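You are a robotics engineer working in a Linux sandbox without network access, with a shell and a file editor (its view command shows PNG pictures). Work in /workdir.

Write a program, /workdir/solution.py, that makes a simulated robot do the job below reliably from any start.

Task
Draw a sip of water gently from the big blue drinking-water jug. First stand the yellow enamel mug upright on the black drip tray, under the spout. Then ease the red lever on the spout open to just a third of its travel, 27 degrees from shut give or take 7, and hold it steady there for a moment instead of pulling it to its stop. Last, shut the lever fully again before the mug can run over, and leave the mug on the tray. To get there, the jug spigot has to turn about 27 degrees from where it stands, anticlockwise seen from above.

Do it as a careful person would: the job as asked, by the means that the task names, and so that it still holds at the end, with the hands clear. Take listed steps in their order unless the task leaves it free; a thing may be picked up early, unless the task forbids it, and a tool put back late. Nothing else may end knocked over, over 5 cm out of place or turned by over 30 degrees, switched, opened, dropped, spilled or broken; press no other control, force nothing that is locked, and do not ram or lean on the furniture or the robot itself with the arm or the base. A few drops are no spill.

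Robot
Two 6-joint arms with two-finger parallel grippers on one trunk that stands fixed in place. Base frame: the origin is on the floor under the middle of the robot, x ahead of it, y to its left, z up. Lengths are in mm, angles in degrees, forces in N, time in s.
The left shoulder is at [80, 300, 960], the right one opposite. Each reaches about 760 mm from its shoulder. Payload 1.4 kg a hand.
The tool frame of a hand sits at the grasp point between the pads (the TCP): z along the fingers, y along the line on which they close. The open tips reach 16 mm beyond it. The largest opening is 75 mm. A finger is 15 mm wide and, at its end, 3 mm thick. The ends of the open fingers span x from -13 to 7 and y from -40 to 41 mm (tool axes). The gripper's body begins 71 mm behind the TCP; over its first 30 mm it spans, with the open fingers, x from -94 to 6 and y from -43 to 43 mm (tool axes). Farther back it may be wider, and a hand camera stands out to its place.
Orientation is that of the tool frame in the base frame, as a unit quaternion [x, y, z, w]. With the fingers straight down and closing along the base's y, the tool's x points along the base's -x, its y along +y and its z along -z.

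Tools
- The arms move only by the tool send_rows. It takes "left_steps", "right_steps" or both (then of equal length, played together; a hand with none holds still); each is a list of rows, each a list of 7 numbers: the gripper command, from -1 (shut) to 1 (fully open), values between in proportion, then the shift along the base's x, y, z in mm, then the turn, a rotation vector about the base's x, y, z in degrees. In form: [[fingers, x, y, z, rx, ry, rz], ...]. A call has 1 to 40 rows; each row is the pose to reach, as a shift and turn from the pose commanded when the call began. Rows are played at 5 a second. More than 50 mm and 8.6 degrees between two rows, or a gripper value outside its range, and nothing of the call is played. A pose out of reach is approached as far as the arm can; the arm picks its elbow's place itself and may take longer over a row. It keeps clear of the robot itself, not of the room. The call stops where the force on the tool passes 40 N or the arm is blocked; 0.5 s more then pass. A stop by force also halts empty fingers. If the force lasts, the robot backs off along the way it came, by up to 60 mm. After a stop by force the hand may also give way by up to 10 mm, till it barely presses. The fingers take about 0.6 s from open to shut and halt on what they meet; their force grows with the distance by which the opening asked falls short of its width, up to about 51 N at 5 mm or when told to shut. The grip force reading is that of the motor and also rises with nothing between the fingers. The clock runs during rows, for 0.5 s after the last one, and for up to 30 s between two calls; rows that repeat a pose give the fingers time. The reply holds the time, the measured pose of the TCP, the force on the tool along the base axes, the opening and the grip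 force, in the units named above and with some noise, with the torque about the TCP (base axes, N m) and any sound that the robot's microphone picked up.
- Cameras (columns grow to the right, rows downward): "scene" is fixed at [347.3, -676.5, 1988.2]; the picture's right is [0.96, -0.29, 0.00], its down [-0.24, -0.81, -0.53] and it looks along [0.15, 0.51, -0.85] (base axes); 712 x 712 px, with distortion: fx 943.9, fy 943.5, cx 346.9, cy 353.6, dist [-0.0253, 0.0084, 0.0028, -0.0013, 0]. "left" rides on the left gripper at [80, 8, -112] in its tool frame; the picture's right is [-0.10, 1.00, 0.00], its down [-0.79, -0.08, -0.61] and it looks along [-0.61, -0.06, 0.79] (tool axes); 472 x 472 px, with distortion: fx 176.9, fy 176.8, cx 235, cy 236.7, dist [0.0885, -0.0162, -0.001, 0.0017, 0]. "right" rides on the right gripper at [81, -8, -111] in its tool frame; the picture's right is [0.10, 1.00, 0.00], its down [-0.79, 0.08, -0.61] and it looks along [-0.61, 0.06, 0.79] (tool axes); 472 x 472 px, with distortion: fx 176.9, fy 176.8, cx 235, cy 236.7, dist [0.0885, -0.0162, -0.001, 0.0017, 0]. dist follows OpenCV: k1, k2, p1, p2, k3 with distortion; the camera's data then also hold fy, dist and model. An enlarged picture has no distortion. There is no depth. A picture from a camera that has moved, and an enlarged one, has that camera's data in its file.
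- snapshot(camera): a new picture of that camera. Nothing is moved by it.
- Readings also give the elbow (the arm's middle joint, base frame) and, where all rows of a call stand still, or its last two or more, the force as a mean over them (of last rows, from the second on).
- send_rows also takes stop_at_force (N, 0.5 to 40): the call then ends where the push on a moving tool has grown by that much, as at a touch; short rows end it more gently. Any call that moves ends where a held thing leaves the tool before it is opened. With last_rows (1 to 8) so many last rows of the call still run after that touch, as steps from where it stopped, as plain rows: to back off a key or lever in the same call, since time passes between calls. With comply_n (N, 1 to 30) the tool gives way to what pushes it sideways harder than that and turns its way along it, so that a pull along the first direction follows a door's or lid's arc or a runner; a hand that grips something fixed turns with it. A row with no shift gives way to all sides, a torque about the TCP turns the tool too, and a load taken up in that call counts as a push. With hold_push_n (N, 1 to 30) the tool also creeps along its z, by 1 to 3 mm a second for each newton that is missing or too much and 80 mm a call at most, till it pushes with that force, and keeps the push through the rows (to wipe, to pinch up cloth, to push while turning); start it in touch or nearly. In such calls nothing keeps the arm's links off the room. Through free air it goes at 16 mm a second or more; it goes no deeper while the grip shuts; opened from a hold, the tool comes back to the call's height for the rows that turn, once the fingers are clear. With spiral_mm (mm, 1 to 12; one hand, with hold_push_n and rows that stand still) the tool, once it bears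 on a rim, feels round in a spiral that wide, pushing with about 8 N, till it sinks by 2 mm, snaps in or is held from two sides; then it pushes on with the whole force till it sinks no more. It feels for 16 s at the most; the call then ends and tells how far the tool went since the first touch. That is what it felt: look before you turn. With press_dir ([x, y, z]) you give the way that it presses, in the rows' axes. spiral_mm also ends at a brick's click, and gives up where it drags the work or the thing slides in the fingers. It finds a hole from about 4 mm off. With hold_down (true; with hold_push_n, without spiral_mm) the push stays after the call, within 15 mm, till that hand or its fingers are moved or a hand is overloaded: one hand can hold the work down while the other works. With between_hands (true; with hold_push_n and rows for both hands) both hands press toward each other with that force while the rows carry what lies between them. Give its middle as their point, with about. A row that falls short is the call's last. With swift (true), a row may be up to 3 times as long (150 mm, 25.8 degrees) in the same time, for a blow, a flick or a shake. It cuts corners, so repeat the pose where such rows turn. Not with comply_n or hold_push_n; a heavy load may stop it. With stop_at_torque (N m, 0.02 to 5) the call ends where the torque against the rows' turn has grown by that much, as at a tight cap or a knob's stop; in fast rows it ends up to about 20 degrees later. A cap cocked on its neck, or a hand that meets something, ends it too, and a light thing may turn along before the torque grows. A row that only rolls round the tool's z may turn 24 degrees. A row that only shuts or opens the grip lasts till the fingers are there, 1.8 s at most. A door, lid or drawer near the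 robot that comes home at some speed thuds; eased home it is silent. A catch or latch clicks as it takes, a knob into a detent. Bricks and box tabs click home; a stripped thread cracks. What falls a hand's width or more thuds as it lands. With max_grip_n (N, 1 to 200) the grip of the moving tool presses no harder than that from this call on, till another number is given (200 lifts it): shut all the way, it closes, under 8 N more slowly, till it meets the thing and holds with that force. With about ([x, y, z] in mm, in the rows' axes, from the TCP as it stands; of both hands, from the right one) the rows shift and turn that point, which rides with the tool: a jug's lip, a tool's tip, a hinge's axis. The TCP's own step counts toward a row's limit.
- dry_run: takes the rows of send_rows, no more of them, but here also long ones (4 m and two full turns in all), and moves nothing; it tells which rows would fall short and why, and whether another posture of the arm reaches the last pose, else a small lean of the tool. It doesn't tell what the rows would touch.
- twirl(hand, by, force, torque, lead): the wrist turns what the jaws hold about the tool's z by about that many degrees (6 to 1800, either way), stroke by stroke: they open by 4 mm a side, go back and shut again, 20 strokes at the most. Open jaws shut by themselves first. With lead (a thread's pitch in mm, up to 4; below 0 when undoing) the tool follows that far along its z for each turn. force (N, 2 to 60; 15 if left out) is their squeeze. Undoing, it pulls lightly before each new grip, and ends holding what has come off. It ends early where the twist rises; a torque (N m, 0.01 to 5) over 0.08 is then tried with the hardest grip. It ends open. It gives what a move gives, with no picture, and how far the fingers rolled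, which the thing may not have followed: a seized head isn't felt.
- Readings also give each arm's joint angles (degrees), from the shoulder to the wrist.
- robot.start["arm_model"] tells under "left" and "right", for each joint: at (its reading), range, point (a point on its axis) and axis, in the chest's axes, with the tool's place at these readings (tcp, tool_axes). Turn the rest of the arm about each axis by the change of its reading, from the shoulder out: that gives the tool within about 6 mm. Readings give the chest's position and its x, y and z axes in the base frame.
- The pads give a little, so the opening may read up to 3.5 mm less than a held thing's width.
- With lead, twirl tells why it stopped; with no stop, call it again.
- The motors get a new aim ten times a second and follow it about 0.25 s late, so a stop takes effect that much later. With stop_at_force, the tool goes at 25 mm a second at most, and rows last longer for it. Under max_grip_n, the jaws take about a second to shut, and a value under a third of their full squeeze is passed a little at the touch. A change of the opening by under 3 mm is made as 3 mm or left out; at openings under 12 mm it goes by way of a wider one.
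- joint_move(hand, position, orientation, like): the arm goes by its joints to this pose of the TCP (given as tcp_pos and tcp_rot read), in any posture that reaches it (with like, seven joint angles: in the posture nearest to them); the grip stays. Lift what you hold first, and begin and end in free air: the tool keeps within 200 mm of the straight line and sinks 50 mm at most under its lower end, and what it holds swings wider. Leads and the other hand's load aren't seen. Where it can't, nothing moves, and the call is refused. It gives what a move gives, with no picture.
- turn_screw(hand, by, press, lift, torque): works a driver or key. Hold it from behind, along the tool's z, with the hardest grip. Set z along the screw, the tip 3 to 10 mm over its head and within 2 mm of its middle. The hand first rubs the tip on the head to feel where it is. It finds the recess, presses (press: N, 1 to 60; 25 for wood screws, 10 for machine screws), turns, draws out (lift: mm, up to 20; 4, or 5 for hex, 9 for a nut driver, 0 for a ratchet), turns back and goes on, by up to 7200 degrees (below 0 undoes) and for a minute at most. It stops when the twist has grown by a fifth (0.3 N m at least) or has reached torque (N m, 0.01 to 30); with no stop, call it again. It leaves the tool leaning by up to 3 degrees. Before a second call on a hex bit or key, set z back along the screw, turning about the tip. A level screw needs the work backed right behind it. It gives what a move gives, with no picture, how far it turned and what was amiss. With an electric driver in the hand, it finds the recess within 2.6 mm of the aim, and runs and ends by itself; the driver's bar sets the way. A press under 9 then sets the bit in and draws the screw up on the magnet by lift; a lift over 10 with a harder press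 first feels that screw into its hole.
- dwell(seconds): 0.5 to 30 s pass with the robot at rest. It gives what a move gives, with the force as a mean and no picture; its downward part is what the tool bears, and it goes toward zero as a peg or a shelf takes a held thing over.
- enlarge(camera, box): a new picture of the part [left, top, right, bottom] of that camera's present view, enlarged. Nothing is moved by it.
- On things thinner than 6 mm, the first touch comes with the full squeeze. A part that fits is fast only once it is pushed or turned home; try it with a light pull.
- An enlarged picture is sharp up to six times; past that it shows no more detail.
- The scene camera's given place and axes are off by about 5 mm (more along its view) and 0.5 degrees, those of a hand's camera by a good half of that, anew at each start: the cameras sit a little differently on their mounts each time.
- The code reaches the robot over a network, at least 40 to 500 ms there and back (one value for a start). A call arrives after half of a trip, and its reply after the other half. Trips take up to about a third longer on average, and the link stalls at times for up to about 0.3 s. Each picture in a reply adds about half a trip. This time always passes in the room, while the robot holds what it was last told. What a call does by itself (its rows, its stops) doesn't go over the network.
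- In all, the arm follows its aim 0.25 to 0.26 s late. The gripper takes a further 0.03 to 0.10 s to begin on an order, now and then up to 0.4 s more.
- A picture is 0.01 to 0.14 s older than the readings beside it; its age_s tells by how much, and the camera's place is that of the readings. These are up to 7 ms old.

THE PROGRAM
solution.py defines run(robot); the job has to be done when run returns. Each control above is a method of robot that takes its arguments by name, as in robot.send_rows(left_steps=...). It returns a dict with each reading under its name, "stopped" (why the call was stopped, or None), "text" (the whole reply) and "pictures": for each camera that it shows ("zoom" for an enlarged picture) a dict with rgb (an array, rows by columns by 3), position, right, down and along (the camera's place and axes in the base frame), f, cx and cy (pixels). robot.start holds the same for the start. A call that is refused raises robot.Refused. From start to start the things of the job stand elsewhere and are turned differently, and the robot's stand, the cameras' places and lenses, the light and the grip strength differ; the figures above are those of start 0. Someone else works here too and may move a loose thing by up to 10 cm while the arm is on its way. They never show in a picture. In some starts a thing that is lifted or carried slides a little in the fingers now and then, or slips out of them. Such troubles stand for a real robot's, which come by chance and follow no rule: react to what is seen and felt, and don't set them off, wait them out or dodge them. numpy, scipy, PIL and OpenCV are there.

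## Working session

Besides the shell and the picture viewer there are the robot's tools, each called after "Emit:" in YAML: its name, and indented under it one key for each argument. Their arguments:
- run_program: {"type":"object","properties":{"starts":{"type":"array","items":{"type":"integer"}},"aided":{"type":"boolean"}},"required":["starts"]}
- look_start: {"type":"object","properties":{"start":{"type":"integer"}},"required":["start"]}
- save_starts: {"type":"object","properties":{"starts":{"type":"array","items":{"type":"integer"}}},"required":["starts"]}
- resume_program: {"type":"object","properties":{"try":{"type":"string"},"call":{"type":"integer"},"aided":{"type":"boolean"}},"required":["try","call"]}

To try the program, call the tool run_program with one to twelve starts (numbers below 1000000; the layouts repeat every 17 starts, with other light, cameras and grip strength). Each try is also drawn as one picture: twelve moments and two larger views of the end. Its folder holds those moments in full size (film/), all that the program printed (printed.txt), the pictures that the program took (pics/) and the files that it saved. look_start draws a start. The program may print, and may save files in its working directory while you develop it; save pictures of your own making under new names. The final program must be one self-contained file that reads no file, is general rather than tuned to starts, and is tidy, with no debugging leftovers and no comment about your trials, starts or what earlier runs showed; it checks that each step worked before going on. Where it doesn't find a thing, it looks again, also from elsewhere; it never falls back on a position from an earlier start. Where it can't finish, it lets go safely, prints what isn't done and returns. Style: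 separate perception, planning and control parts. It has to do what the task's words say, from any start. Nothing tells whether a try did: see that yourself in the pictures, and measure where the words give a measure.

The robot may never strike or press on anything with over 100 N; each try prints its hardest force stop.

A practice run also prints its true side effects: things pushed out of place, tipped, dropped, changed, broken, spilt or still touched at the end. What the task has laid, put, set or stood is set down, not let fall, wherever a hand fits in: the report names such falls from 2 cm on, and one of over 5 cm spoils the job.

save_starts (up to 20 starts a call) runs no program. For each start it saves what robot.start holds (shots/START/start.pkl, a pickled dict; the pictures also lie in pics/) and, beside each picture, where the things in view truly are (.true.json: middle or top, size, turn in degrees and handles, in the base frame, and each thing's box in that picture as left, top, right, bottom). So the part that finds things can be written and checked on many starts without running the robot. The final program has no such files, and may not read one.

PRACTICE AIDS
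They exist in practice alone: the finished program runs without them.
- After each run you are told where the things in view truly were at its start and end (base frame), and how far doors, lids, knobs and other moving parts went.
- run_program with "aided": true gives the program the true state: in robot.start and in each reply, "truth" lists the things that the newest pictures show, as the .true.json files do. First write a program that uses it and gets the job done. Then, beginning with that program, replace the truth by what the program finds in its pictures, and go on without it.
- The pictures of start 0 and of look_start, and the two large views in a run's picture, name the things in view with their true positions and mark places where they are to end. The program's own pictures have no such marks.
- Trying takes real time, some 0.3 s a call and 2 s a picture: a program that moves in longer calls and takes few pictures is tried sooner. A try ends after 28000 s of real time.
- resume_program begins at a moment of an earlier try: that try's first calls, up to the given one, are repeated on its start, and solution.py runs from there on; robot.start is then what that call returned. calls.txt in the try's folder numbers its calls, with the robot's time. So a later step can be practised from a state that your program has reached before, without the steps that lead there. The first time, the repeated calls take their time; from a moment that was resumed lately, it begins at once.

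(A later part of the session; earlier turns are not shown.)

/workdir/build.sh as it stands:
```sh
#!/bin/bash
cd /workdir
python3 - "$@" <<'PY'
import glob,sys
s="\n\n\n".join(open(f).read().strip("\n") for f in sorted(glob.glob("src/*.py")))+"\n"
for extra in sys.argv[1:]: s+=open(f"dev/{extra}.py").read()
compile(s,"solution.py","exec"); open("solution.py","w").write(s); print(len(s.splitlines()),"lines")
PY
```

Emit:
run_program:
  starts: [2,13,23,24,25,28,29,31,32,33]
  aided: true

```text
start 2: the program crashed; ended at 1 s after 1 calls; force stops 0; side effects: none; picture: runs/008_start2/film.png
truly, at the start (base frame, mm): enamel mug middle [496.0, 131.0, 840.0], turned 128.0 degrees; drip tray top [675.0, 40.0, 804.0], turned -90.0 degrees; jug spigot middle [662.0, 40.0, 1048.0], turned to 0.0 degrees (shut 0.0, open 80.0); burger bun middle [529.0, 405.0, 835.0]; bread board middle [580.0, 460.0, 807.0], turned -90.0 degrees; burger bun middle [530.0, 520.0, 835.0]; corn cob middle [650.0, 405.0, 838.0], turned -90.0 degrees; corn cob middle [650.0, 520.0, 838.0], turned -90.0 degrees; drip tray middle [675.0, 40.0, 806.0], turned -90.0 degrees
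truly, at the end (base frame, mm): enamel mug middle [496.0, 131.0, 840.0], turned 128.0 degrees; drip tray top [675.0, 40.0, 804.0], turned -90.0 degrees; jug spigot middle [662.0, 40.0, 1048.0], turned to 0.0 degrees (shut 0.0, open 80.0); burger bun middle [529.0, 405.0, 835.0]; bread board middle [580.0, 460.0, 807.0], turned -90.0 degrees; burger bun middle [530.0, 520.0, 835.0]; corn cob middle [650.0, 405.0, 838.0], turned -90.0 degrees; corn cob middle [650.0, 520.0, 838.0], turned -90.0 degrees; drip tray middle [675.0, 40.0, 806.0], turned -90.0 degrees
truly, parts that move: jug spigot turns from 0 (shut) to 80 (open) degrees: 0 at the start, 0 to 0 on the way, 0 at the end
Traceback (most recent call last):
  File "solution.py", line 1217, in run
    _run(_Logged(robot))
    ~~~~^^^^^^^^^^^^^^^^
  File "solution.py", line 1165, in run
    job.work()
    ~~~~~~~~^^
  File "solution.py", line 850, in work
    step()
    ~~~~^^
  File "solution.py", line 881, in survey
    self.park(self.hands, angle)
    ~~~~~~~~~^^^^^^^^^^^^^^^^^^^
  File "solution.py", line 869, in park
    hand.move(hand.pose.shifted(UP * 60.0), BRISK, 15.0)
    ~~~~~~~~~^^^^^^^^^^^^^^^^^^^^^^^^^^^^^^^^^^^^^^^^^^^
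  File "solution.py", line 743, in move
    self.follow(self.pose, straight_line(self.pose, goal, *pace))
    ~~~~~~~~~~~^^^^^^^^^^^^^^^^^^^^^^^^^^^^^^^^^^^^^^^^^^^^^^^^^^
  File "solution.py", line 735, in follow
    self.note(self.robot.send_rows(**{self.name + "_steps": rows}, **options))
              ~~~~~~~~~~~~~~~~~~~~^^^^^^^^^^^^^^^^^^^^^^^^^^^^^^^^^^^^^^^^^^^
  File "solution.py", line 1189, in call
    if t["name"] == "drip tray": o += f" | T{np.round(t['top'][:2])}"
                                                      ~^^^^^^^
KeyError: 'top'

start 13: the program crashed; ended at 1 s after 1 calls; force stops 0; side effects: none; picture: runs/008_start13/film.png
truly, at the start (base frame, mm): enamel mug middle [608.0, 151.0, 840.0], turned 1.0 degrees; drip tray top [675.0, -60.0, 804.0], turned -90.0 degrees; jug spigot middle [662.0, -60.0, 1048.0], turned to 0.0 degrees (shut 0.0, open 80.0); burger bun middle [529.0, 305.0, 835.0]; burger bun middle [530.0, 420.0, 835.0]; bread board middle [580.0, 360.0, 807.0], turned -90.0 degrees; corn cob middle [650.0, 305.0, 838.0], turned -90.0 degrees; drip tray middle [675.0, -60.0, 806.0], turned -90.0 degrees
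truly, at the end (base frame, mm): enamel mug middle [608.0, 151.0, 840.0], turned 1.0 degrees; drip tray top [675.0, -60.0, 804.0], turned -90.0 degrees; jug spigot middle [662.0, -60.0, 1048.0], turned to 0.0 degrees (shut 0.0, open 80.0); burger bun middle [529.0, 305.0, 835.0]; burger bun middle [530.0, 420.0, 835.0]; bread board middle [580.0, 360.0, 807.0], turned -90.0 degrees; corn cob middle [650.0, 305.0, 838.0], turned -90.0 degrees; drip tray middle [675.0, -60.0, 806.0], turned -90.0 degrees
truly, parts that move: jug spigot turns from 0 (shut) to 80 (open) degrees: 0 at the start, 0 to 0 on the way, 0 at the end
Traceback (most recent call last):
  File "solution.py", line 1217, in run
    _run(_Logged(robot))
    ~~~~^^^^^^^^^^^^^^^^
  File "solution.py", line 1165, in run
    job.work()
    ~~~~~~~~^^
  File "solution.py", line 850, in work
    step()
    ~~~~^^
  File "solution.py", line 881, in survey
    self.park(self.hands, angle)
    ~~~~~~~~~^^^^^^^^^^^^^^^^^^^
  File "solution.py", line 869, in park
    hand.move(hand.pose.shifted(UP * 60.0), BRISK, 15.0)
    ~~~~~~~~~^^^^^^^^^^^^^^^^^^^^^^^^^^^^^^^^^^^^^^^^^^^
  File "solution.py", line 743, in move
    self.follow(self.pose, straight_line(self.pose, goal, *pace))
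    ~~~~~~~~~~~^^^^^^^^^^^^^^^^^^^^^^^^^^^^^^^^^^^^^^^^^^^^^^^^^^
  File "solution.py", line 735, in follow
    self.note(self.robot.send_rows(**{self.name + "_steps": rows}, **options))
              ~~~~~~~~~~~~~~~~~~~~^^^^^^^^^^^^^^^^^^^^^^^^^^^^^^^^^^^^^^^^^^^
  File "solution.py", line 1189, in call
    if t["name"] == "drip tray": o += f" | T{np.round(t['top'][:2])}"
                                                      ~^^^^^^^
KeyError: 'top'

start 23: the program crashed; ended at 1 s after 1 calls; force stops 0; side effects: none; picture: runs/008_start23/film.png
truly, at the start (base frame, mm): enamel mug middle [486.0, 73.0, 840.0], turned 151.0 degrees; drip tray top [675.0, -10.0, 804.0], turned -90.0 degrees; jug spigot middle [662.0, -10.0, 1048.0], turned to 0.0 degrees (shut 0.0, open 80.0); burger bun middle [529.0, 355.0, 835.0]; burger bun middle [530.0, 470.0, 835.0]; bread board middle [580.0, 410.0, 807.0], turned -90.0 degrees; corn cob middle [650.0, 470.0, 838.0], turned -90.0 degrees; drip tray middle [675.0, -10.0, 806.0], turned -90.0 degrees
truly, at the end (base frame, mm): enamel mug middle [486.0, 73.0, 840.0], turned 151.0 degrees; drip tray top [675.0, -10.0, 804.0], turned -90.0 degrees; jug spigot middle [662.0, -10.0, 1048.0], turned to 0.0 degrees (shut 0.0, open 80.0); burger bun middle [529.0, 355.0, 835.0]; burger bun middle [530.0, 470.0, 835.0]; bread board middle [580.0, 410.0, 807.0], turned -90.0 degrees; corn cob middle [650.0, 470.0, 838.0], turned -90.0 degrees; drip tray middle [675.0, -10.0, 806.0], turned -90.0 degrees
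truly, parts that move: jug spigot turns from 0 (shut) to 80 (open) degrees: 0 at the start, 0 to 0 on the way, 0 at the end
Traceback (most recent call last):
  File "solution.py", line 1217, in run
    _run(_Logged(robot))
    ~~~~^^^^^^^^^^^^^^^^
  File "solution.py", line 1165, in run
    job.work()
    ~~~~~~~~^^
  File "solution.py", line 850, in work
    step()
    ~~~~^^
  File "solution.py", line 881, in survey
    self.park(self.hands, angle)
    ~~~~~~~~~^^^^^^^^^^^^^^^^^^^
  File "solution.py", line 869, in park
    hand.move(hand.pose.shifted(UP * 60.0), BRISK, 15.0)
    ~~~~~~~~~^^^^^^^^^^^^^^^^^^^^^^^^^^^^^^^^^^^^^^^^^^^
  File "solution.py", line 743, in move
    self.follow(self.pose, straight_line(self.pose, goal, *pace))
    ~~~~~~~~~~~^^^^^^^^^^^^^^^^^^^^^^^^^^^^^^^^^^^^^^^^^^^^^^^^^^
  File "solution.py", line 735, in follow
    self.note(self.robot.send_rows(**{self.name + "_steps": rows}, **options))
              ~~~~~~~~~~~~~~~~~~~~^^^^^^^^^^^^^^^^^^^^^^^^^^^^^^^^^^^^^^^^^^^
  File "solution.py", line 1189, in call
    if t["name"] == "drip tray": o += f" | T{np.round(t['top'][:2])}"
                                                      ~^^^^^^^
KeyError: 'top'

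start 24: the program crashed; ended at 1 s after 1 calls; force stops 0; side effects: none; picture: runs/008_start24/film.png
truly, at the start (base frame, mm): enamel mug middle [411.0, 63.0, 840.0], turned 158.0 degrees; drip tray top [625.0, -10.0, 804.0], turned -90.0 degrees; jug spigot middle [612.0, -10.0, 1048.0], turned to 0.0 degrees (shut 0.0, open 80.0); burger bun middle [479.0, 355.0, 835.0]; bread board middle [530.0, 410.0, 807.0], turned -90.0 degrees; burger bun middle [480.0, 470.0, 835.0]; corn cob middle [600.0, 355.0, 838.0], turned -90.0 degrees; corn cob middle [600.0, 470.0, 838.0], turned -90.0 degrees; drip tray middle [625.0, -10.0, 806.0], turned -90.0 degrees; egg middle [820.0, 370.0, 821.0], turned -90.0 degrees; egg middle [800.0, 450.0, 821.0], turned -90.0 degrees
truly, at the end (base frame, mm): enamel mug middle [411.0, 63.0, 840.0], turned 158.0 degrees; drip tray top [625.0, -10.0, 804.0], turned -90.0 degrees; jug spigot middle [612.0, -10.0, 1048.0], turned to 0.0 degrees (shut 0.0, open 80.0); burger bun middle [479.0, 355.0, 835.0]; bread board middle [530.0, 410.0, 807.0], turned -90.0 degrees; burger bun middle [480.0, 470.0, 835.0]; corn cob middle [600.0, 355.0, 838.0], turned -90.0 degrees; corn cob middle [600.0, 470.0, 838.0], turned -90.0 degrees; drip tray middle [625.0, -10.0, 806.0], turned -90.0 degrees; egg middle [820.0, 370.0, 821.0], turned -90.0 degrees; egg middle [800.0, 450.0, 821.0], turned -90.0 degrees
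truly, parts that move: jug spigot turns from 0 (shut) to 80 (open) degrees: 0 at the start, 0 to 0 on the way, 0 at the end
Traceback (most recent call last):
  File "solution.py", line 1217, in run
    _run(_Logged(robot))
    ~~~~^^^^^^^^^^^^^^^^
  File "solution.py", line 1165, in run
    job.work()
    ~~~~~~~~^^
  File "solution.py", line 850, in work
    step()
    ~~~~^^
  File "solution.py", line 881, in survey
    self.park(self.hands, angle)
    ~~~~~~~~~^^^^^^^^^^^^^^^^^^^
  File "solution.py", line 869, in park
    hand.move(hand.pose.shifted(UP * 60.0), BRISK, 15.0)
    ~~~~~~~~~^^^^^^^^^^^^^^^^^^^^^^^^^^^^^^^^^^^^^^^^^^^
  File "solution.py", line 743, in move
    self.follow(self.pose, straight_line(self.pose, goal, *pace))
    ~~~~~~~~~~~^^^^^^^^^^^^^^^^^^^^^^^^^^^^^^^^^^^^^^^^^^^^^^^^^^
  File "solution.py", line 735, in follow
    self.note(self.robot.send_rows(**{self.name + "_steps": rows}, **options))
              ~~~~~~~~~~~~~~~~~~~~^^^^^^^^^^^^^^^^^^^^^^^^^^^^^^^^^^^^^^^^^^^
  File "solution.py", line 1189, in call
    if t["name"] == "drip tray": o += f" | T{np.round(t['top'][:2])}"
                                                      ~^^^^^^^
KeyError: 'top'

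start 25: the program crashed; ended at 1 s after 1 calls; force stops 0; side effects: none; picture: runs/008_start25/film.png
truly, at the start (base frame, mm): enamel mug middle [452.0, 90.0, 840.0], turned 97.0 degrees; drip tray top [675.0, -10.0, 804.0], turned -90.0 degrees; jug spigot middle [662.0, -10.0, 1048.0], turned to 0.0 degrees (shut 0.0, open 80.0); burger bun middle [529.0, 355.0, 835.0]; burger bun middle [530.0, 470.0, 835.0]; bread board middle [580.0, 410.0, 807.0], turned -90.0 degrees; corn cob middle [650.0, 355.0, 838.0], turned -90.0 degrees; corn cob middle [650.0, 470.0, 838.0], turned -90.0 degrees; drip tray middle [675.0, -10.0, 806.0], turned -90.0 degrees
truly, at the end (base frame, mm): enamel mug middle [452.0, 90.0, 840.0], turned 97.0 degrees; drip tray top [675.0, -10.0, 804.0], turned -90.0 degrees; jug spigot middle [662.0, -10.0, 1048.0], turned to 0.0 degrees (shut 0.0, open 80.0); burger bun middle [529.0, 355.0, 835.0]; burger bun middle [530.0, 470.0, 835.0]; bread board middle [580.0, 410.0, 807.0], turned -90.0 degrees; corn cob middle [650.0, 355.0, 838.0], turned -90.0 degrees; corn cob middle [650.0, 470.0, 838.0], turned -90.0 degrees; drip tray middle [675.0, -10.0, 806.0], turned -90.0 degrees
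truly, parts that move: jug spigot turns from 0 (shut) to 80 (open) degrees: 0 at the start, 0 to 0 on the way, 0 at the end
Traceback (most recent call last):
  File "solution.py", line 1217, in run
    _run(_Logged(robot))
    ~~~~^^^^^^^^^^^^^^^^
  File "solution.py", line 1165, in run
    job.work()
    ~~~~~~~~^^
  File "solution.py", line 850, in work
    step()
    ~~~~^^
  File "solution.py", line 881, in survey
    self.park(self.hands, angle)
    ~~~~~~~~~^^^^^^^^^^^^^^^^^^^
  File "solution.py", line 869, in park
    hand.move(hand.pose.shifted(UP * 60.0), BRISK, 15.0)
    ~~~~~~~~~^^^^^^^^^^^^^^^^^^^^^^^^^^^^^^^^^^^^^^^^^^^
  File "solution.py", line 743, in move
    self.follow(self.pose, straight_line(self.pose, goal, *pace))
    ~~~~~~~~~~~^^^^^^^^^^^^^^^^^^^^^^^^^^^^^^^^^^^^^^^^^^^^^^^^^^
  File "solution.py", line 735, in follow
    self.note(self.robot.send_rows(**{self.name + "_steps": rows}, **options))
              ~~~~~~~~~~~~~~~~~~~~^^^^^^^^^^^^^^^^^^^^^^^^^^^^^^^^^^^^^^^^^^^
  File "solution.py", line 1189, in call
    if t["name"] == "drip tray": o += f" | T{np.round(t['top'][:2])}"
                                                      ~^^^^^^^
KeyError: 'top'

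start 28: the program crashed; ended at 17 s after 6 calls; force stops 0; side effects: none; picture: runs/008_start28/film.png
truly, at the start (base frame, mm): enamel mug middle [552.0, 155.0, 840.0], turned -64.0 degrees; drip tray top [725.0, -10.0, 804.0], turned -90.0 degrees; jug spigot middle [712.0, -10.0, 1048.0], turned to 0.0 degrees (shut 0.0, open 80.0); burger bun middle [579.0, 355.0, 835.0]; burger bun middle [580.0, 470.0, 835.0]; bread board middle [630.0, 410.0, 807.0], turned -90.0 degrees; corn cob middle [700.0, 355.0, 838.0], turned -90.0 degrees; corn cob middle [700.0, 470.0, 838.0], turned -90.0 degrees; drip tray middle [725.0, -10.0, 806.0], turned -90.0 degrees
truly, at the end (base frame, mm): enamel mug middle [552.0, 155.0, 840.0], turned -64.0 degrees; drip tray top [725.0, -10.0, 804.0], turned -90.0 degrees; jug spigot middle [712.0, -10.0, 1048.0], turned to 0.0 degrees (shut 0.0, open 80.0); drip tray middle [725.0, -10.0, 806.0], turned -90.0 degrees; burger bun middle [580.0, 470.0, 835.0]; burger bun middle [579.0, 355.0, 835.0]; water jug middle [931.0, -10.0, 1193.0], turned -90.0 degrees; bread board middle [630.0, 410.0, 807.0], turned -90.0 degrees; corn cob middle [700.0, 470.0, 838.0], turned -90.0 degrees; corn cob middle [700.0, 355.0, 838.0], turned -90.0 degrees; cream jug middle [630.0, 766.0, 870.0], turned -90.0 degrees
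truly, parts that move: jug spigot turns from 0 (shut) to 80 (open) degrees: 0 at the start, 0 to 0 on the way, 0 at the end
Traceback (most recent call last):
  File "solution.py", line 1217, in run
    _run(_Logged(robot))
    ~~~~^^^^^^^^^^^^^^^^
  File "solution.py", line 1165, in run
    job.work()
    ~~~~~~~~^^
  File "solution.py", line 850, in work
    step()
    ~~~~^^
  File "solution.py", line 997, in move_mug
    mug = self.face_mug(hand, way)
  File "solution.py", line 981, in face_mug
    lever = self.meet_lever(hand)
  File "solution.py", line 1098, in meet_lever
    hand.travel(backed(lever_grip(lever), LEVER_APPROACH[0]), self.site, LEVER_OPENING)
    ~~~~~~~~~~~^^^^^^^^^^^^^^^^^^^^^^^^^^^^^^^^^^^^^^^^^^^^^^^^^^^^^^^^^^^^^^^^^^^^^^^^
  File "solution.py", line 752, in travel
    self.follow(self.arm.tools(self.joints[None])[0], route)
    ~~~~~~~~~~~^^^^^^^^^^^^^^^^^^^^^^^^^^^^^^^^^^^^^^^^^^^^^
  File "solution.py", line 735, in follow
    self.note(self.robot.send_rows(**{self.name + "_steps": rows}, **options))
              ~~~~~~~~~~~~~~~~~~~~^^^^^^^^^^^^^^^^^^^^^^^^^^^^^^^^^^^^^^^^^^^
  File "solution.py", line 1189, in call
    if t["name"] == "drip tray": o += f" | T{np.round(t['top'][:2])}"
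                                                      ~^^^^^^^
KeyError: 'top'

start 29: the program crashed; ended at 1 s after 1 calls; force stops 0; side effects: none; picture: runs/008_start29/film.png
truly, at the start (base frame, mm): enamel mug middle [439.0, 167.0, 840.0], turned 126.0 degrees; drip tray top [625.0, -10.0, 804.0], turned -90.0 degrees; jug spigot middle [612.0, -10.0, 1048.0], turned to 0.0 degrees (shut 0.0, open 80.0); burger bun middle [479.0, 355.0, 835.0]; bread board middle [530.0, 410.0, 807.0], turned -90.0 degrees; burger bun middle [480.0, 470.0, 835.0]; corn cob middle [600.0, 355.0, 838.0], turned -90.0 degrees; corn cob middle [600.0, 470.0, 838.0], turned -90.0 degrees; drip tray middle [625.0, -10.0, 806.0], turned -90.0 degrees; egg middle [820.0, 370.0, 821.0], turned -90.0 degrees; egg middle [800.0, 450.0, 821.0], turned -90.0 degrees
truly, at the end (base frame, mm): enamel mug middle [439.0, 167.0, 840.0], turned 126.0 degrees; drip tray top [625.0, -10.0, 804.0], turned -90.0 degrees; jug spigot middle [612.0, -10.0, 1048.0], turned to 0.0 degrees (shut 0.0, open 80.0); burger bun middle [479.0, 355.0, 835.0]; bread board middle [530.0, 410.0, 807.0], turned -90.0 degrees; burger bun middle [480.0, 470.0, 835.0]; corn cob middle [600.0, 355.0, 838.0], turned -90.0 degrees; corn cob middle [600.0, 470.0, 838.0], turned -90.0 degrees; drip tray middle [625.0, -10.0, 806.0], turned -90.0 degrees; egg middle [820.0, 370.0, 821.0], turned -90.0 degrees; egg middle [800.0, 450.0, 821.0], turned -90.0 degrees
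truly, parts that move: jug spigot turns from 0 (shut) to 80 (open) degrees: 0 at the start, 0 to 0 on the way, 0 at the end
Traceback (most recent call last):
  File "solution.py", line 1217, in run
    _run(_Logged(robot))
    ~~~~^^^^^^^^^^^^^^^^
  File "solution.py", line 1165, in run
    job.work()
    ~~~~~~~~^^
  File "solution.py", line 850, in work
    step()
    ~~~~^^
  File "solution.py", line 881, in survey
    self.park(self.hands, angle)
    ~~~~~~~~~^^^^^^^^^^^^^^^^^^^
  File "solution.py", line 869, in park
    hand.move(hand.pose.shifted(UP * 60.0), BRISK, 15.0)
    ~~~~~~~~~^^^^^^^^^^^^^^^^^^^^^^^^^^^^^^^^^^^^^^^^^^^
  File "solution.py", line 743, in move
    self.follow(self.pose, straight_line(self.pose, goal, *pace))
    ~~~~~~~~~~~^^^^^^^^^^^^^^^^^^^^^^^^^^^^^^^^^^^^^^^^^^^^^^^^^^
  File "solution.py", line 735, in follow
    self.note(self.robot.send_rows(**{self.name + "_steps": rows}, **options))
              ~~~~~~~~~~~~~~~~~~~~^^^^^^^^^^^^^^^^^^^^^^^^^^^^^^^^^^^^^^^^^^^
  File "solution.py", line 1189, in call
    if t["name"] == "drip tray": o += f" | T{np.round(t['top'][:2])}"
                                                      ~^^^^^^^
KeyError: 'top'

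start 31: the program crashed; ended at 17 s after 6 calls; force stops 0; side effects: none; picture: runs/008_start31/film.png
truly, at the start (base frame, mm): enamel mug middle [501.0, 169.0, 840.0], turned -167.0 degrees; drip tray top [725.0, -10.0, 804.0], turned -90.0 degrees; jug spigot middle [712.0, -10.0, 1048.0], turned to 0.0 degrees (shut 0.0, open 80.0); burger bun middle [579.0, 355.0, 835.0]; burger bun middle [580.0, 470.0, 835.0]; bread board middle [630.0, 410.0, 807.0], turned -90.0 degrees; corn cob middle [700.0, 355.0, 838.0], turned -90.0 degrees; corn cob middle [700.0, 470.0, 838.0], turned -90.0 degrees; drip tray middle [725.0, -10.0, 806.0], turned -90.0 degrees
truly, at the end (base frame, mm): enamel mug middle [501.0, 169.0, 840.0], turned -167.0 degrees; drip tray top [725.0, -10.0, 804.0], turned -90.0 degrees; jug spigot middle [712.0, -10.0, 1048.0], turned to 0.0 degrees (shut 0.0, open 80.0); drip tray middle [725.0, -10.0, 806.0], turned -90.0 degrees; burger bun middle [580.0, 470.0, 835.0]; burger bun middle [579.0, 355.0, 835.0]; bread board middle [630.0, 410.0, 807.0], turned -90.0 degrees; water jug middle [931.0, -10.0, 1193.0], turned -90.0 degrees; corn cob middle [700.0, 470.0, 838.0], turned -90.0 degrees; corn cob middle [700.0, 355.0, 838.0], turned -90.0 degrees; cream jug middle [630.0, 766.0, 870.0], turned -90.0 degrees
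truly, parts that move: jug spigot turns from 0 (shut) to 80 (open) degrees: 0 at the start, 0 to 0 on the way, 0 at the end
Traceback (most recent call last):
  File "solution.py", line 1217, in run
    _run(_Logged(robot))
    ~~~~^^^^^^^^^^^^^^^^
  File "solution.py", line 1165, in run
    job.work()
    ~~~~~~~~^^
  File "solution.py", line 850, in work
    step()
    ~~~~^^
  File "solution.py", line 997, in move_mug
    mug = self.face_mug(hand, way)
  File "solution.py", line 981, in face_mug
    lever = self.meet_lever(hand)
  File "solution.py", line 1098, in meet_lever
    hand.travel(backed(lever_grip(lever), LEVER_APPROACH[0]), self.site, LEVER_OPENING)
    ~~~~~~~~~~~^^^^^^^^^^^^^^^^^^^^^^^^^^^^^^^^^^^^^^^^^^^^^^^^^^^^^^^^^^^^^^^^^^^^^^^^
  File "solution.py", line 752, in travel
    self.follow(self.arm.tools(self.joints[None])[0], route)
    ~~~~~~~~~~~^^^^^^^^^^^^^^^^^^^^^^^^^^^^^^^^^^^^^^^^^^^^^
  File "solution.py", line 735, in follow
    self.note(self.robot.send_rows(**{self.name + "_steps": rows}, **options))
              ~~~~~~~~~~~~~~~~~~~~^^^^^^^^^^^^^^^^^^^^^^^^^^^^^^^^^^^^^^^^^^^
  File "solution.py", line 1189, in call
    if t["name"] == "drip tray": o += f" | T{np.round(t['top'][:2])}"
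                                                      ~^^^^^^^
KeyError: 'top'

start 32: the program crashed; ended at 2 s after 1 calls; force stops 0; side effects: none; picture: runs/008_start32/film.png
truly, at the start (base frame, mm): enamel mug middle [477.0, 173.0, 840.0], turned 80.0 degrees; drip tray top [575.0, -10.0, 804.0], turned -90.0 degrees; jug spigot middle [562.0, -10.0, 1048.0], turned to 0.0 degrees (shut 0.0, open 80.0); burger bun middle [429.0, 355.0, 835.0]; bread board middle [480.0, 410.0, 807.0], turned -90.0 degrees; corn cob middle [550.0, 355.0, 838.0], turned -90.0 degrees; burger bun middle [430.0, 470.0, 835.0]; corn cob middle [550.0, 470.0, 838.0], turned -90.0 degrees; drip tray middle [575.0, -10.0, 806.0], turned -90.0 degrees; egg middle [770.0, 370.0, 821.0], turned -90.0 degrees; egg middle [750.0, 450.0, 821.0], turned -90.0 degrees
truly, at the end (base frame, mm): enamel mug middle [477.0, 173.0, 840.0], turned 80.0 degrees; drip tray top [575.0, -10.0, 804.0], turned -90.0 degrees; jug spigot middle [562.0, -10.0, 1048.0], turned to 0.0 degrees (shut 0.0, open 80.0); burger bun middle [429.0, 355.0, 835.0]; bread board middle [480.0, 410.0, 807.0], turned -90.0 degrees; corn cob middle [550.0, 355.0, 838.0], turned -90.0 degrees; burger bun middle [430.0, 470.0, 835.0]; corn cob middle [550.0, 470.0, 838.0], turned -90.0 degrees; drip tray middle [575.0, -10.0, 806.0], turned -90.0 degrees; egg middle [770.0, 370.0, 821.0], turned -90.0 degrees; egg middle [750.0, 450.0, 821.0], turned -90.0 degrees
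truly, parts that move: jug spigot turns from 0 (shut) to 80 (open) degrees: 0 at the start, 0 to 0 on the way, 0 at the end
Traceback (most recent call last):
  File "solution.py", line 1217, in run
    _run(_Logged(robot))
    ~~~~^^^^^^^^^^^^^^^^
  File "solution.py", line 1165, in run
    job.work()
    ~~~~~~~~^^
  File "solution.py", line 850, in work
    step()
    ~~~~^^
  File "solution.py", line 881, in survey
    self.park(self.hands, angle)
    ~~~~~~~~~^^^^^^^^^^^^^^^^^^^
  File "solution.py", line 869, in park
    hand.move(hand.pose.shifted(UP * 60.0), BRISK, 15.0)
    ~~~~~~~~~^^^^^^^^^^^^^^^^^^^^^^^^^^^^^^^^^^^^^^^^^^^
  File "solution.py", line 743, in move
    self.follow(self.pose, straight_line(self.pose, goal, *pace))
    ~~~~~~~~~~~^^^^^^^^^^^^^^^^^^^^^^^^^^^^^^^^^^^^^^^^^^^^^^^^^^
  File "solution.py", line 735, in follow
    self.note(self.robot.send_rows(**{self.name + "_steps": rows}, **options))
              ~~~~~~~~~~~~~~~~~~~~^^^^^^^^^^^^^^^^^^^^^^^^^^^^^^^^^^^^^^^^^^^
  File "solution.py", line 1189, in call
    if t["name"] == "drip tray": o += f" | T{np.round(t['top'][:2])}"
                                                      ~^^^^^^^
KeyError: 'top'

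start 33: the program crashed; ended at 16 s after 6 calls; force stops 0; side effects: none; picture: runs/008_start33/film.png
truly, at the start (base frame, mm): enamel mug middle [488.0, 198.0, 840.0], turned 89.0 degrees; drip tray top [725.0, -10.0, 804.0], turned -90.0 degrees; jug spigot middle [712.0, -10.0, 1048.0], turned to 0.0 degrees (shut 0.0, open 80.0); burger bun middle [579.0, 355.0, 835.0]; burger bun middle [580.0, 470.0, 835.0]; bread board middle [630.0, 410.0, 807.0], turned -90.0 degrees; corn cob middle [700.0, 355.0, 838.0], turned -90.0 degrees; corn cob middle [700.0, 470.0, 838.0], turned -90.0 degrees; drip tray middle [725.0, -10.0, 806.0], turned -90.0 degrees
truly, at the end (base frame, mm): enamel mug middle [488.0, 198.0, 840.0], turned 89.0 degrees; drip tray top [725.0, -10.0, 804.0], turned -90.0 degrees; jug spigot middle [712.0, -10.0, 1048.0], turned to 0.0 degrees (shut 0.0, open 80.0); drip tray middle [725.0, -10.0, 806.0], turned -90.0 degrees; burger bun middle [580.0, 470.0, 835.0]; burger bun middle [579.0, 355.0, 835.0]; bread board middle [630.0, 410.0, 807.0], turned -90.0 degrees; water jug middle [931.0, -10.0, 1193.0], turned -90.0 degrees; corn cob middle [700.0, 470.0, 838.0], turned -90.0 degrees; corn cob middle [700.0, 355.0, 838.0], turned -90.0 degrees; cream jug middle [630.0, 766.0, 870.0], turned -90.0 degrees
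truly, parts that move: jug spigot turns from 0 (shut) to 80 (open) degrees: 0 at the start, 0 to 0 on the way, 0 at the end
Traceback (most recent call last):
  File "solution.py", line 1217, in run
    _run(_Logged(robot))
    ~~~~^^^^^^^^^^^^^^^^
  File "solution.py", line 1165, in run
    job.work()
    ~~~~~~~~^^
  File "solution.py", line 850, in work
    step()
    ~~~~^^
  File "solution.py", line 997, in move_mug
    mug = self.face_mug(hand, way)
  File "solution.py", line 981, in face_mug
    lever = self.meet_lever(hand)
  File "solution.py", line 1098, in meet_lever
    hand.travel(backed(lever_grip(lever), LEVER_APPROACH[0]), self.site, LEVER_OPENING)
    ~~~~~~~~~~~^^^^^^^^^^^^^^^^^^^^^^^^^^^^^^^^^^^^^^^^^^^^^^^^^^^^^^^^^^^^^^^^^^^^^^^^
  File "solution.py", line 752, in travel
    self.follow(self.arm.tools(self.joints[None])[0], route)
    ~~~~~~~~~~~^^^^^^^^^^^^^^^^^^^^^^^^^^^^^^^^^^^^^^^^^^^^^
  File "solution.py", line 735, in follow
    self.note(self.robot.send_rows(**{self.name + "_steps": rows}, **options))
              ~~~~~~~~~~~~~~~~~~~~^^^^^^^^^^^^^^^^^^^^^^^^^^^^^^^^^^^^^^^^^^^
  File "solution.py", line 1189, in call
    if t["name"] == "drip tray": o += f" | T{np.round(t['top'][:2])}"
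                                                      ~^^^^^^^
KeyError: 'top'
```

```bash
cd /workdir; rm -rf runs/008_*; sed -i 's/if t\["name"\] == "drip tray": o/if t["name"] == "drip tray" and "top" in t: o/' dev/logwrap.py; ./build.sh logwrap
```

```text
1217 lines
```

Emit:
run_program:
  starts: [2,13]
  aided: true

```text
start 2: the program ran to its end; ended at 118 s after 79 calls; force stops 0; side effects: none; picture: runs/009_start2/film.png
truly, at the start (base frame, mm): enamel mug middle [496.0, 131.0, 840.0], turned 128.0 degrees; drip tray top [675.0, 40.0, 804.0], turned -90.0 degrees; jug spigot middle [662.0, 40.0, 1048.0], turned to 0.0 degrees (shut 0.0, open 80.0); burger bun middle [529.0, 405.0, 835.0]; bread board middle [580.0, 460.0, 807.0], turned -90.0 degrees; burger bun middle [530.0, 520.0, 835.0]; corn cob middle [650.0, 405.0, 838.0], turned -90.0 degrees; corn cob middle [650.0, 520.0, 838.0], turned -90.0 degrees; drip tray middle [675.0, 40.0, 806.0], turned -90.0 degrees
truly, at the end (base frame, mm): enamel mug middle [673.0, 56.0, 844.0], turned 109.0 degrees; jug spigot middle [662.0, 40.0, 1048.0], turned to -0.0 degrees (shut 0.0, open 80.0); burger bun middle [530.0, 520.0, 835.0]; burger bun middle [529.0, 405.0, 835.0]; bread board middle [580.0, 460.0, 807.0], turned -90.0 degrees; corn cob middle [650.0, 520.0, 838.0], turned -90.0 degrees; corn cob middle [650.0, 405.0, 838.0], turned -90.0 degrees
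truly, parts that move: jug spigot turns from 0 (shut) to 80 (open) degrees: 0 at the start, 0 to 28.1 on the way, -0 at the end; water jug flip cap turns from 0 (shut) to 120 (open) degrees: -0 at the start, -0 to -0 on the way, -0 at the end
Done: a sip is in the mug and the lever is shut.

start 13: the program ran to its end; ended at 186 s after 95 calls; force stops 0; side effects: none; picture: runs/009_start13/film.png
truly, at the start (base frame, mm): enamel mug middle [608.0, 151.0, 840.0], turned 1.0 degrees; drip tray top [675.0, -60.0, 804.0], turned -90.0 degrees; jug spigot middle [662.0, -60.0, 1048.0], turned to 0.0 degrees (shut 0.0, open 80.0); burger bun middle [529.0, 305.0, 835.0]; burger bun middle [530.0, 420.0, 835.0]; bread board middle [580.0, 360.0, 807.0], turned -90.0 degrees; corn cob middle [650.0, 305.0, 838.0], turned -90.0 degrees; drip tray middle [675.0, -60.0, 806.0], turned -90.0 degrees
truly, at the end (base frame, mm): enamel mug middle [689.0, -66.0, 844.0], turned -24.0 degrees; drip tray top [675.0, -60.0, 804.0], turned -90.0 degrees; jug spigot middle [662.0, -60.0, 1048.0], turned to -0.0 degrees (shut 0.0, open 80.0); burger bun middle [529.0, 305.0, 835.0]; bread board middle [580.0, 360.0, 807.0], turned -90.0 degrees
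truly, parts that move: jug spigot turns from 0 (shut) to 80 (open) degrees: 0 at the start, 0 to 27.4 on the way, -0 at the end
Done: a sip is in the mug and the lever is shut.
```

```bash
cd /workdir; ls runs; wc -l solution.py; python3 dev/sum.py 009
```

```text
002_start1
003_start1
003_start10
006_start0
006_start3
007_start13
007_start16
007_start2
007_start4
007_start5
007_start9
009_start13
009_start2
1217 solution.py
== runs/009_start13 Done: a sip is in the mug and the lever is shut.
   foot[-86.7 209.9 0. ] h0.0(4.2) sureTrue true ([-86.0, 211.0], 1, 0)
    left (cost=(4.165341121237114), side=-1, tilt=68.0, pick_azimuth=(-20.0), place_azimuth=(-30.0)) [0. 0. 0.]
   foot[-82.3 208.1 0. ] h0.0(2.9) sureTrue true ([-86.0, 211.0], 1, 0)
  mug moved  24 _run_code>move_mug>grip [588.5, 150.7, 840.0] -> ([597.7, 147.7, 842.0], -8, 3, 799.0)
  mug moved  47 move_mug>leave_mug>grip [668.5, -58.0, 847.0] -> ([671.2, -58.1, 844.0], -24, 0, 804.0)
   holds (w,lean,true) [(5.1, 2, 3), (5.1, 2, 2), (5.1, 3, 3), (5.1, 3, 3), (5.1, 3, 3), (5.1, 3, 3), (5.1, 3, 2), (5.1, 3, 2)] z [5, 22, 33, 23, 25, 23, 23, 22, 14]
    55 snapshot  _run_code>survey>scene                     find_mug None
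    58 snapshot  _run_code>survey>scene                     find_mug None
    left (cost=(7.481630728644847), side=-1, tilt=68.0, pick_azimuth=(-35.0), place_azimuth=(-35.0)) [ 0. -0.  0.]
   foot[ 2.3 -4. 0. ] h-8.0(2.1) sureTrue true ([-4.0, 2.0], -24, 0)
    74 snapshot  draw_sip>work_lever>scene                  find_mug None
    85 snapshot  _run_code>survey>scene                     find_mug None
    88 snapshot  _run_code>survey>scene                     find_mug None
    right (cost=(7.611969939083967), side=-1, tilt=68.0, pick_azimuth=(0.0), place_azimuth=(15.0)) [ 0. -0.  0.]
   foot[3.8 6.2 0. ] h-8.0(1.4) sureTrue true ([-4.0, 2.0], -24, 0)
   lever (az,true,F) -1.2/-0.0/3 19.4/20.2/2 26.5/27.4/5 None/27.4/None -2.1/-0.0/10 -4.9/-0.0/11 calls  95
== runs/009_start2 Done: a sip is in the mug and the lever is shut.
   foot[-171.1 76.3 0. ] h128.0(4.9) sureTrue true ([-167.0, 76.0], 128, 0)
    right (cost=(4.158475555069974), side=-1, tilt=68.0, pick_azimuth=(40.0), place_azimuth=(30.0)) [-0.  0.  0.]
   foot[-169.3 78.3 0. ] h128.0(6.8) sureTrue true ([-167.0, 76.0], 128, 0)
  mug moved  25 _run_code>move_mug>grip [508.0, 115.6, 840.0] -> ([512.8, 120.1, 840.0], 120, 1, 800.0)
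   holds (w,lean,true) [(4.4, 3, 1), (4.4, 1, 2), (4.2, 1, 2), (4.2, 1, 2), (4.2, 2, 2), (4.2, 1, 2), (4.2, 2, 2), (4.2, 2, 2)] z [1, 9, 18, 40, 29, 24, 14, 21, 23, 21, 22, 12]
   foot[3.1 2.1 0. ] h112.0(5.5) sureTrue true ([4.0, -2.0], 109, 0)
   foot[3.1 2. 0. ] h112.0(8.1) sureTrue true ([4.0, -2.0], 109, 0)
   lever (az,true,F) -0.3/0.0/2 19.9/19.9/3 27.9/28.1/3 None/28.1/None -2.7/-0.0/13 calls  79
```

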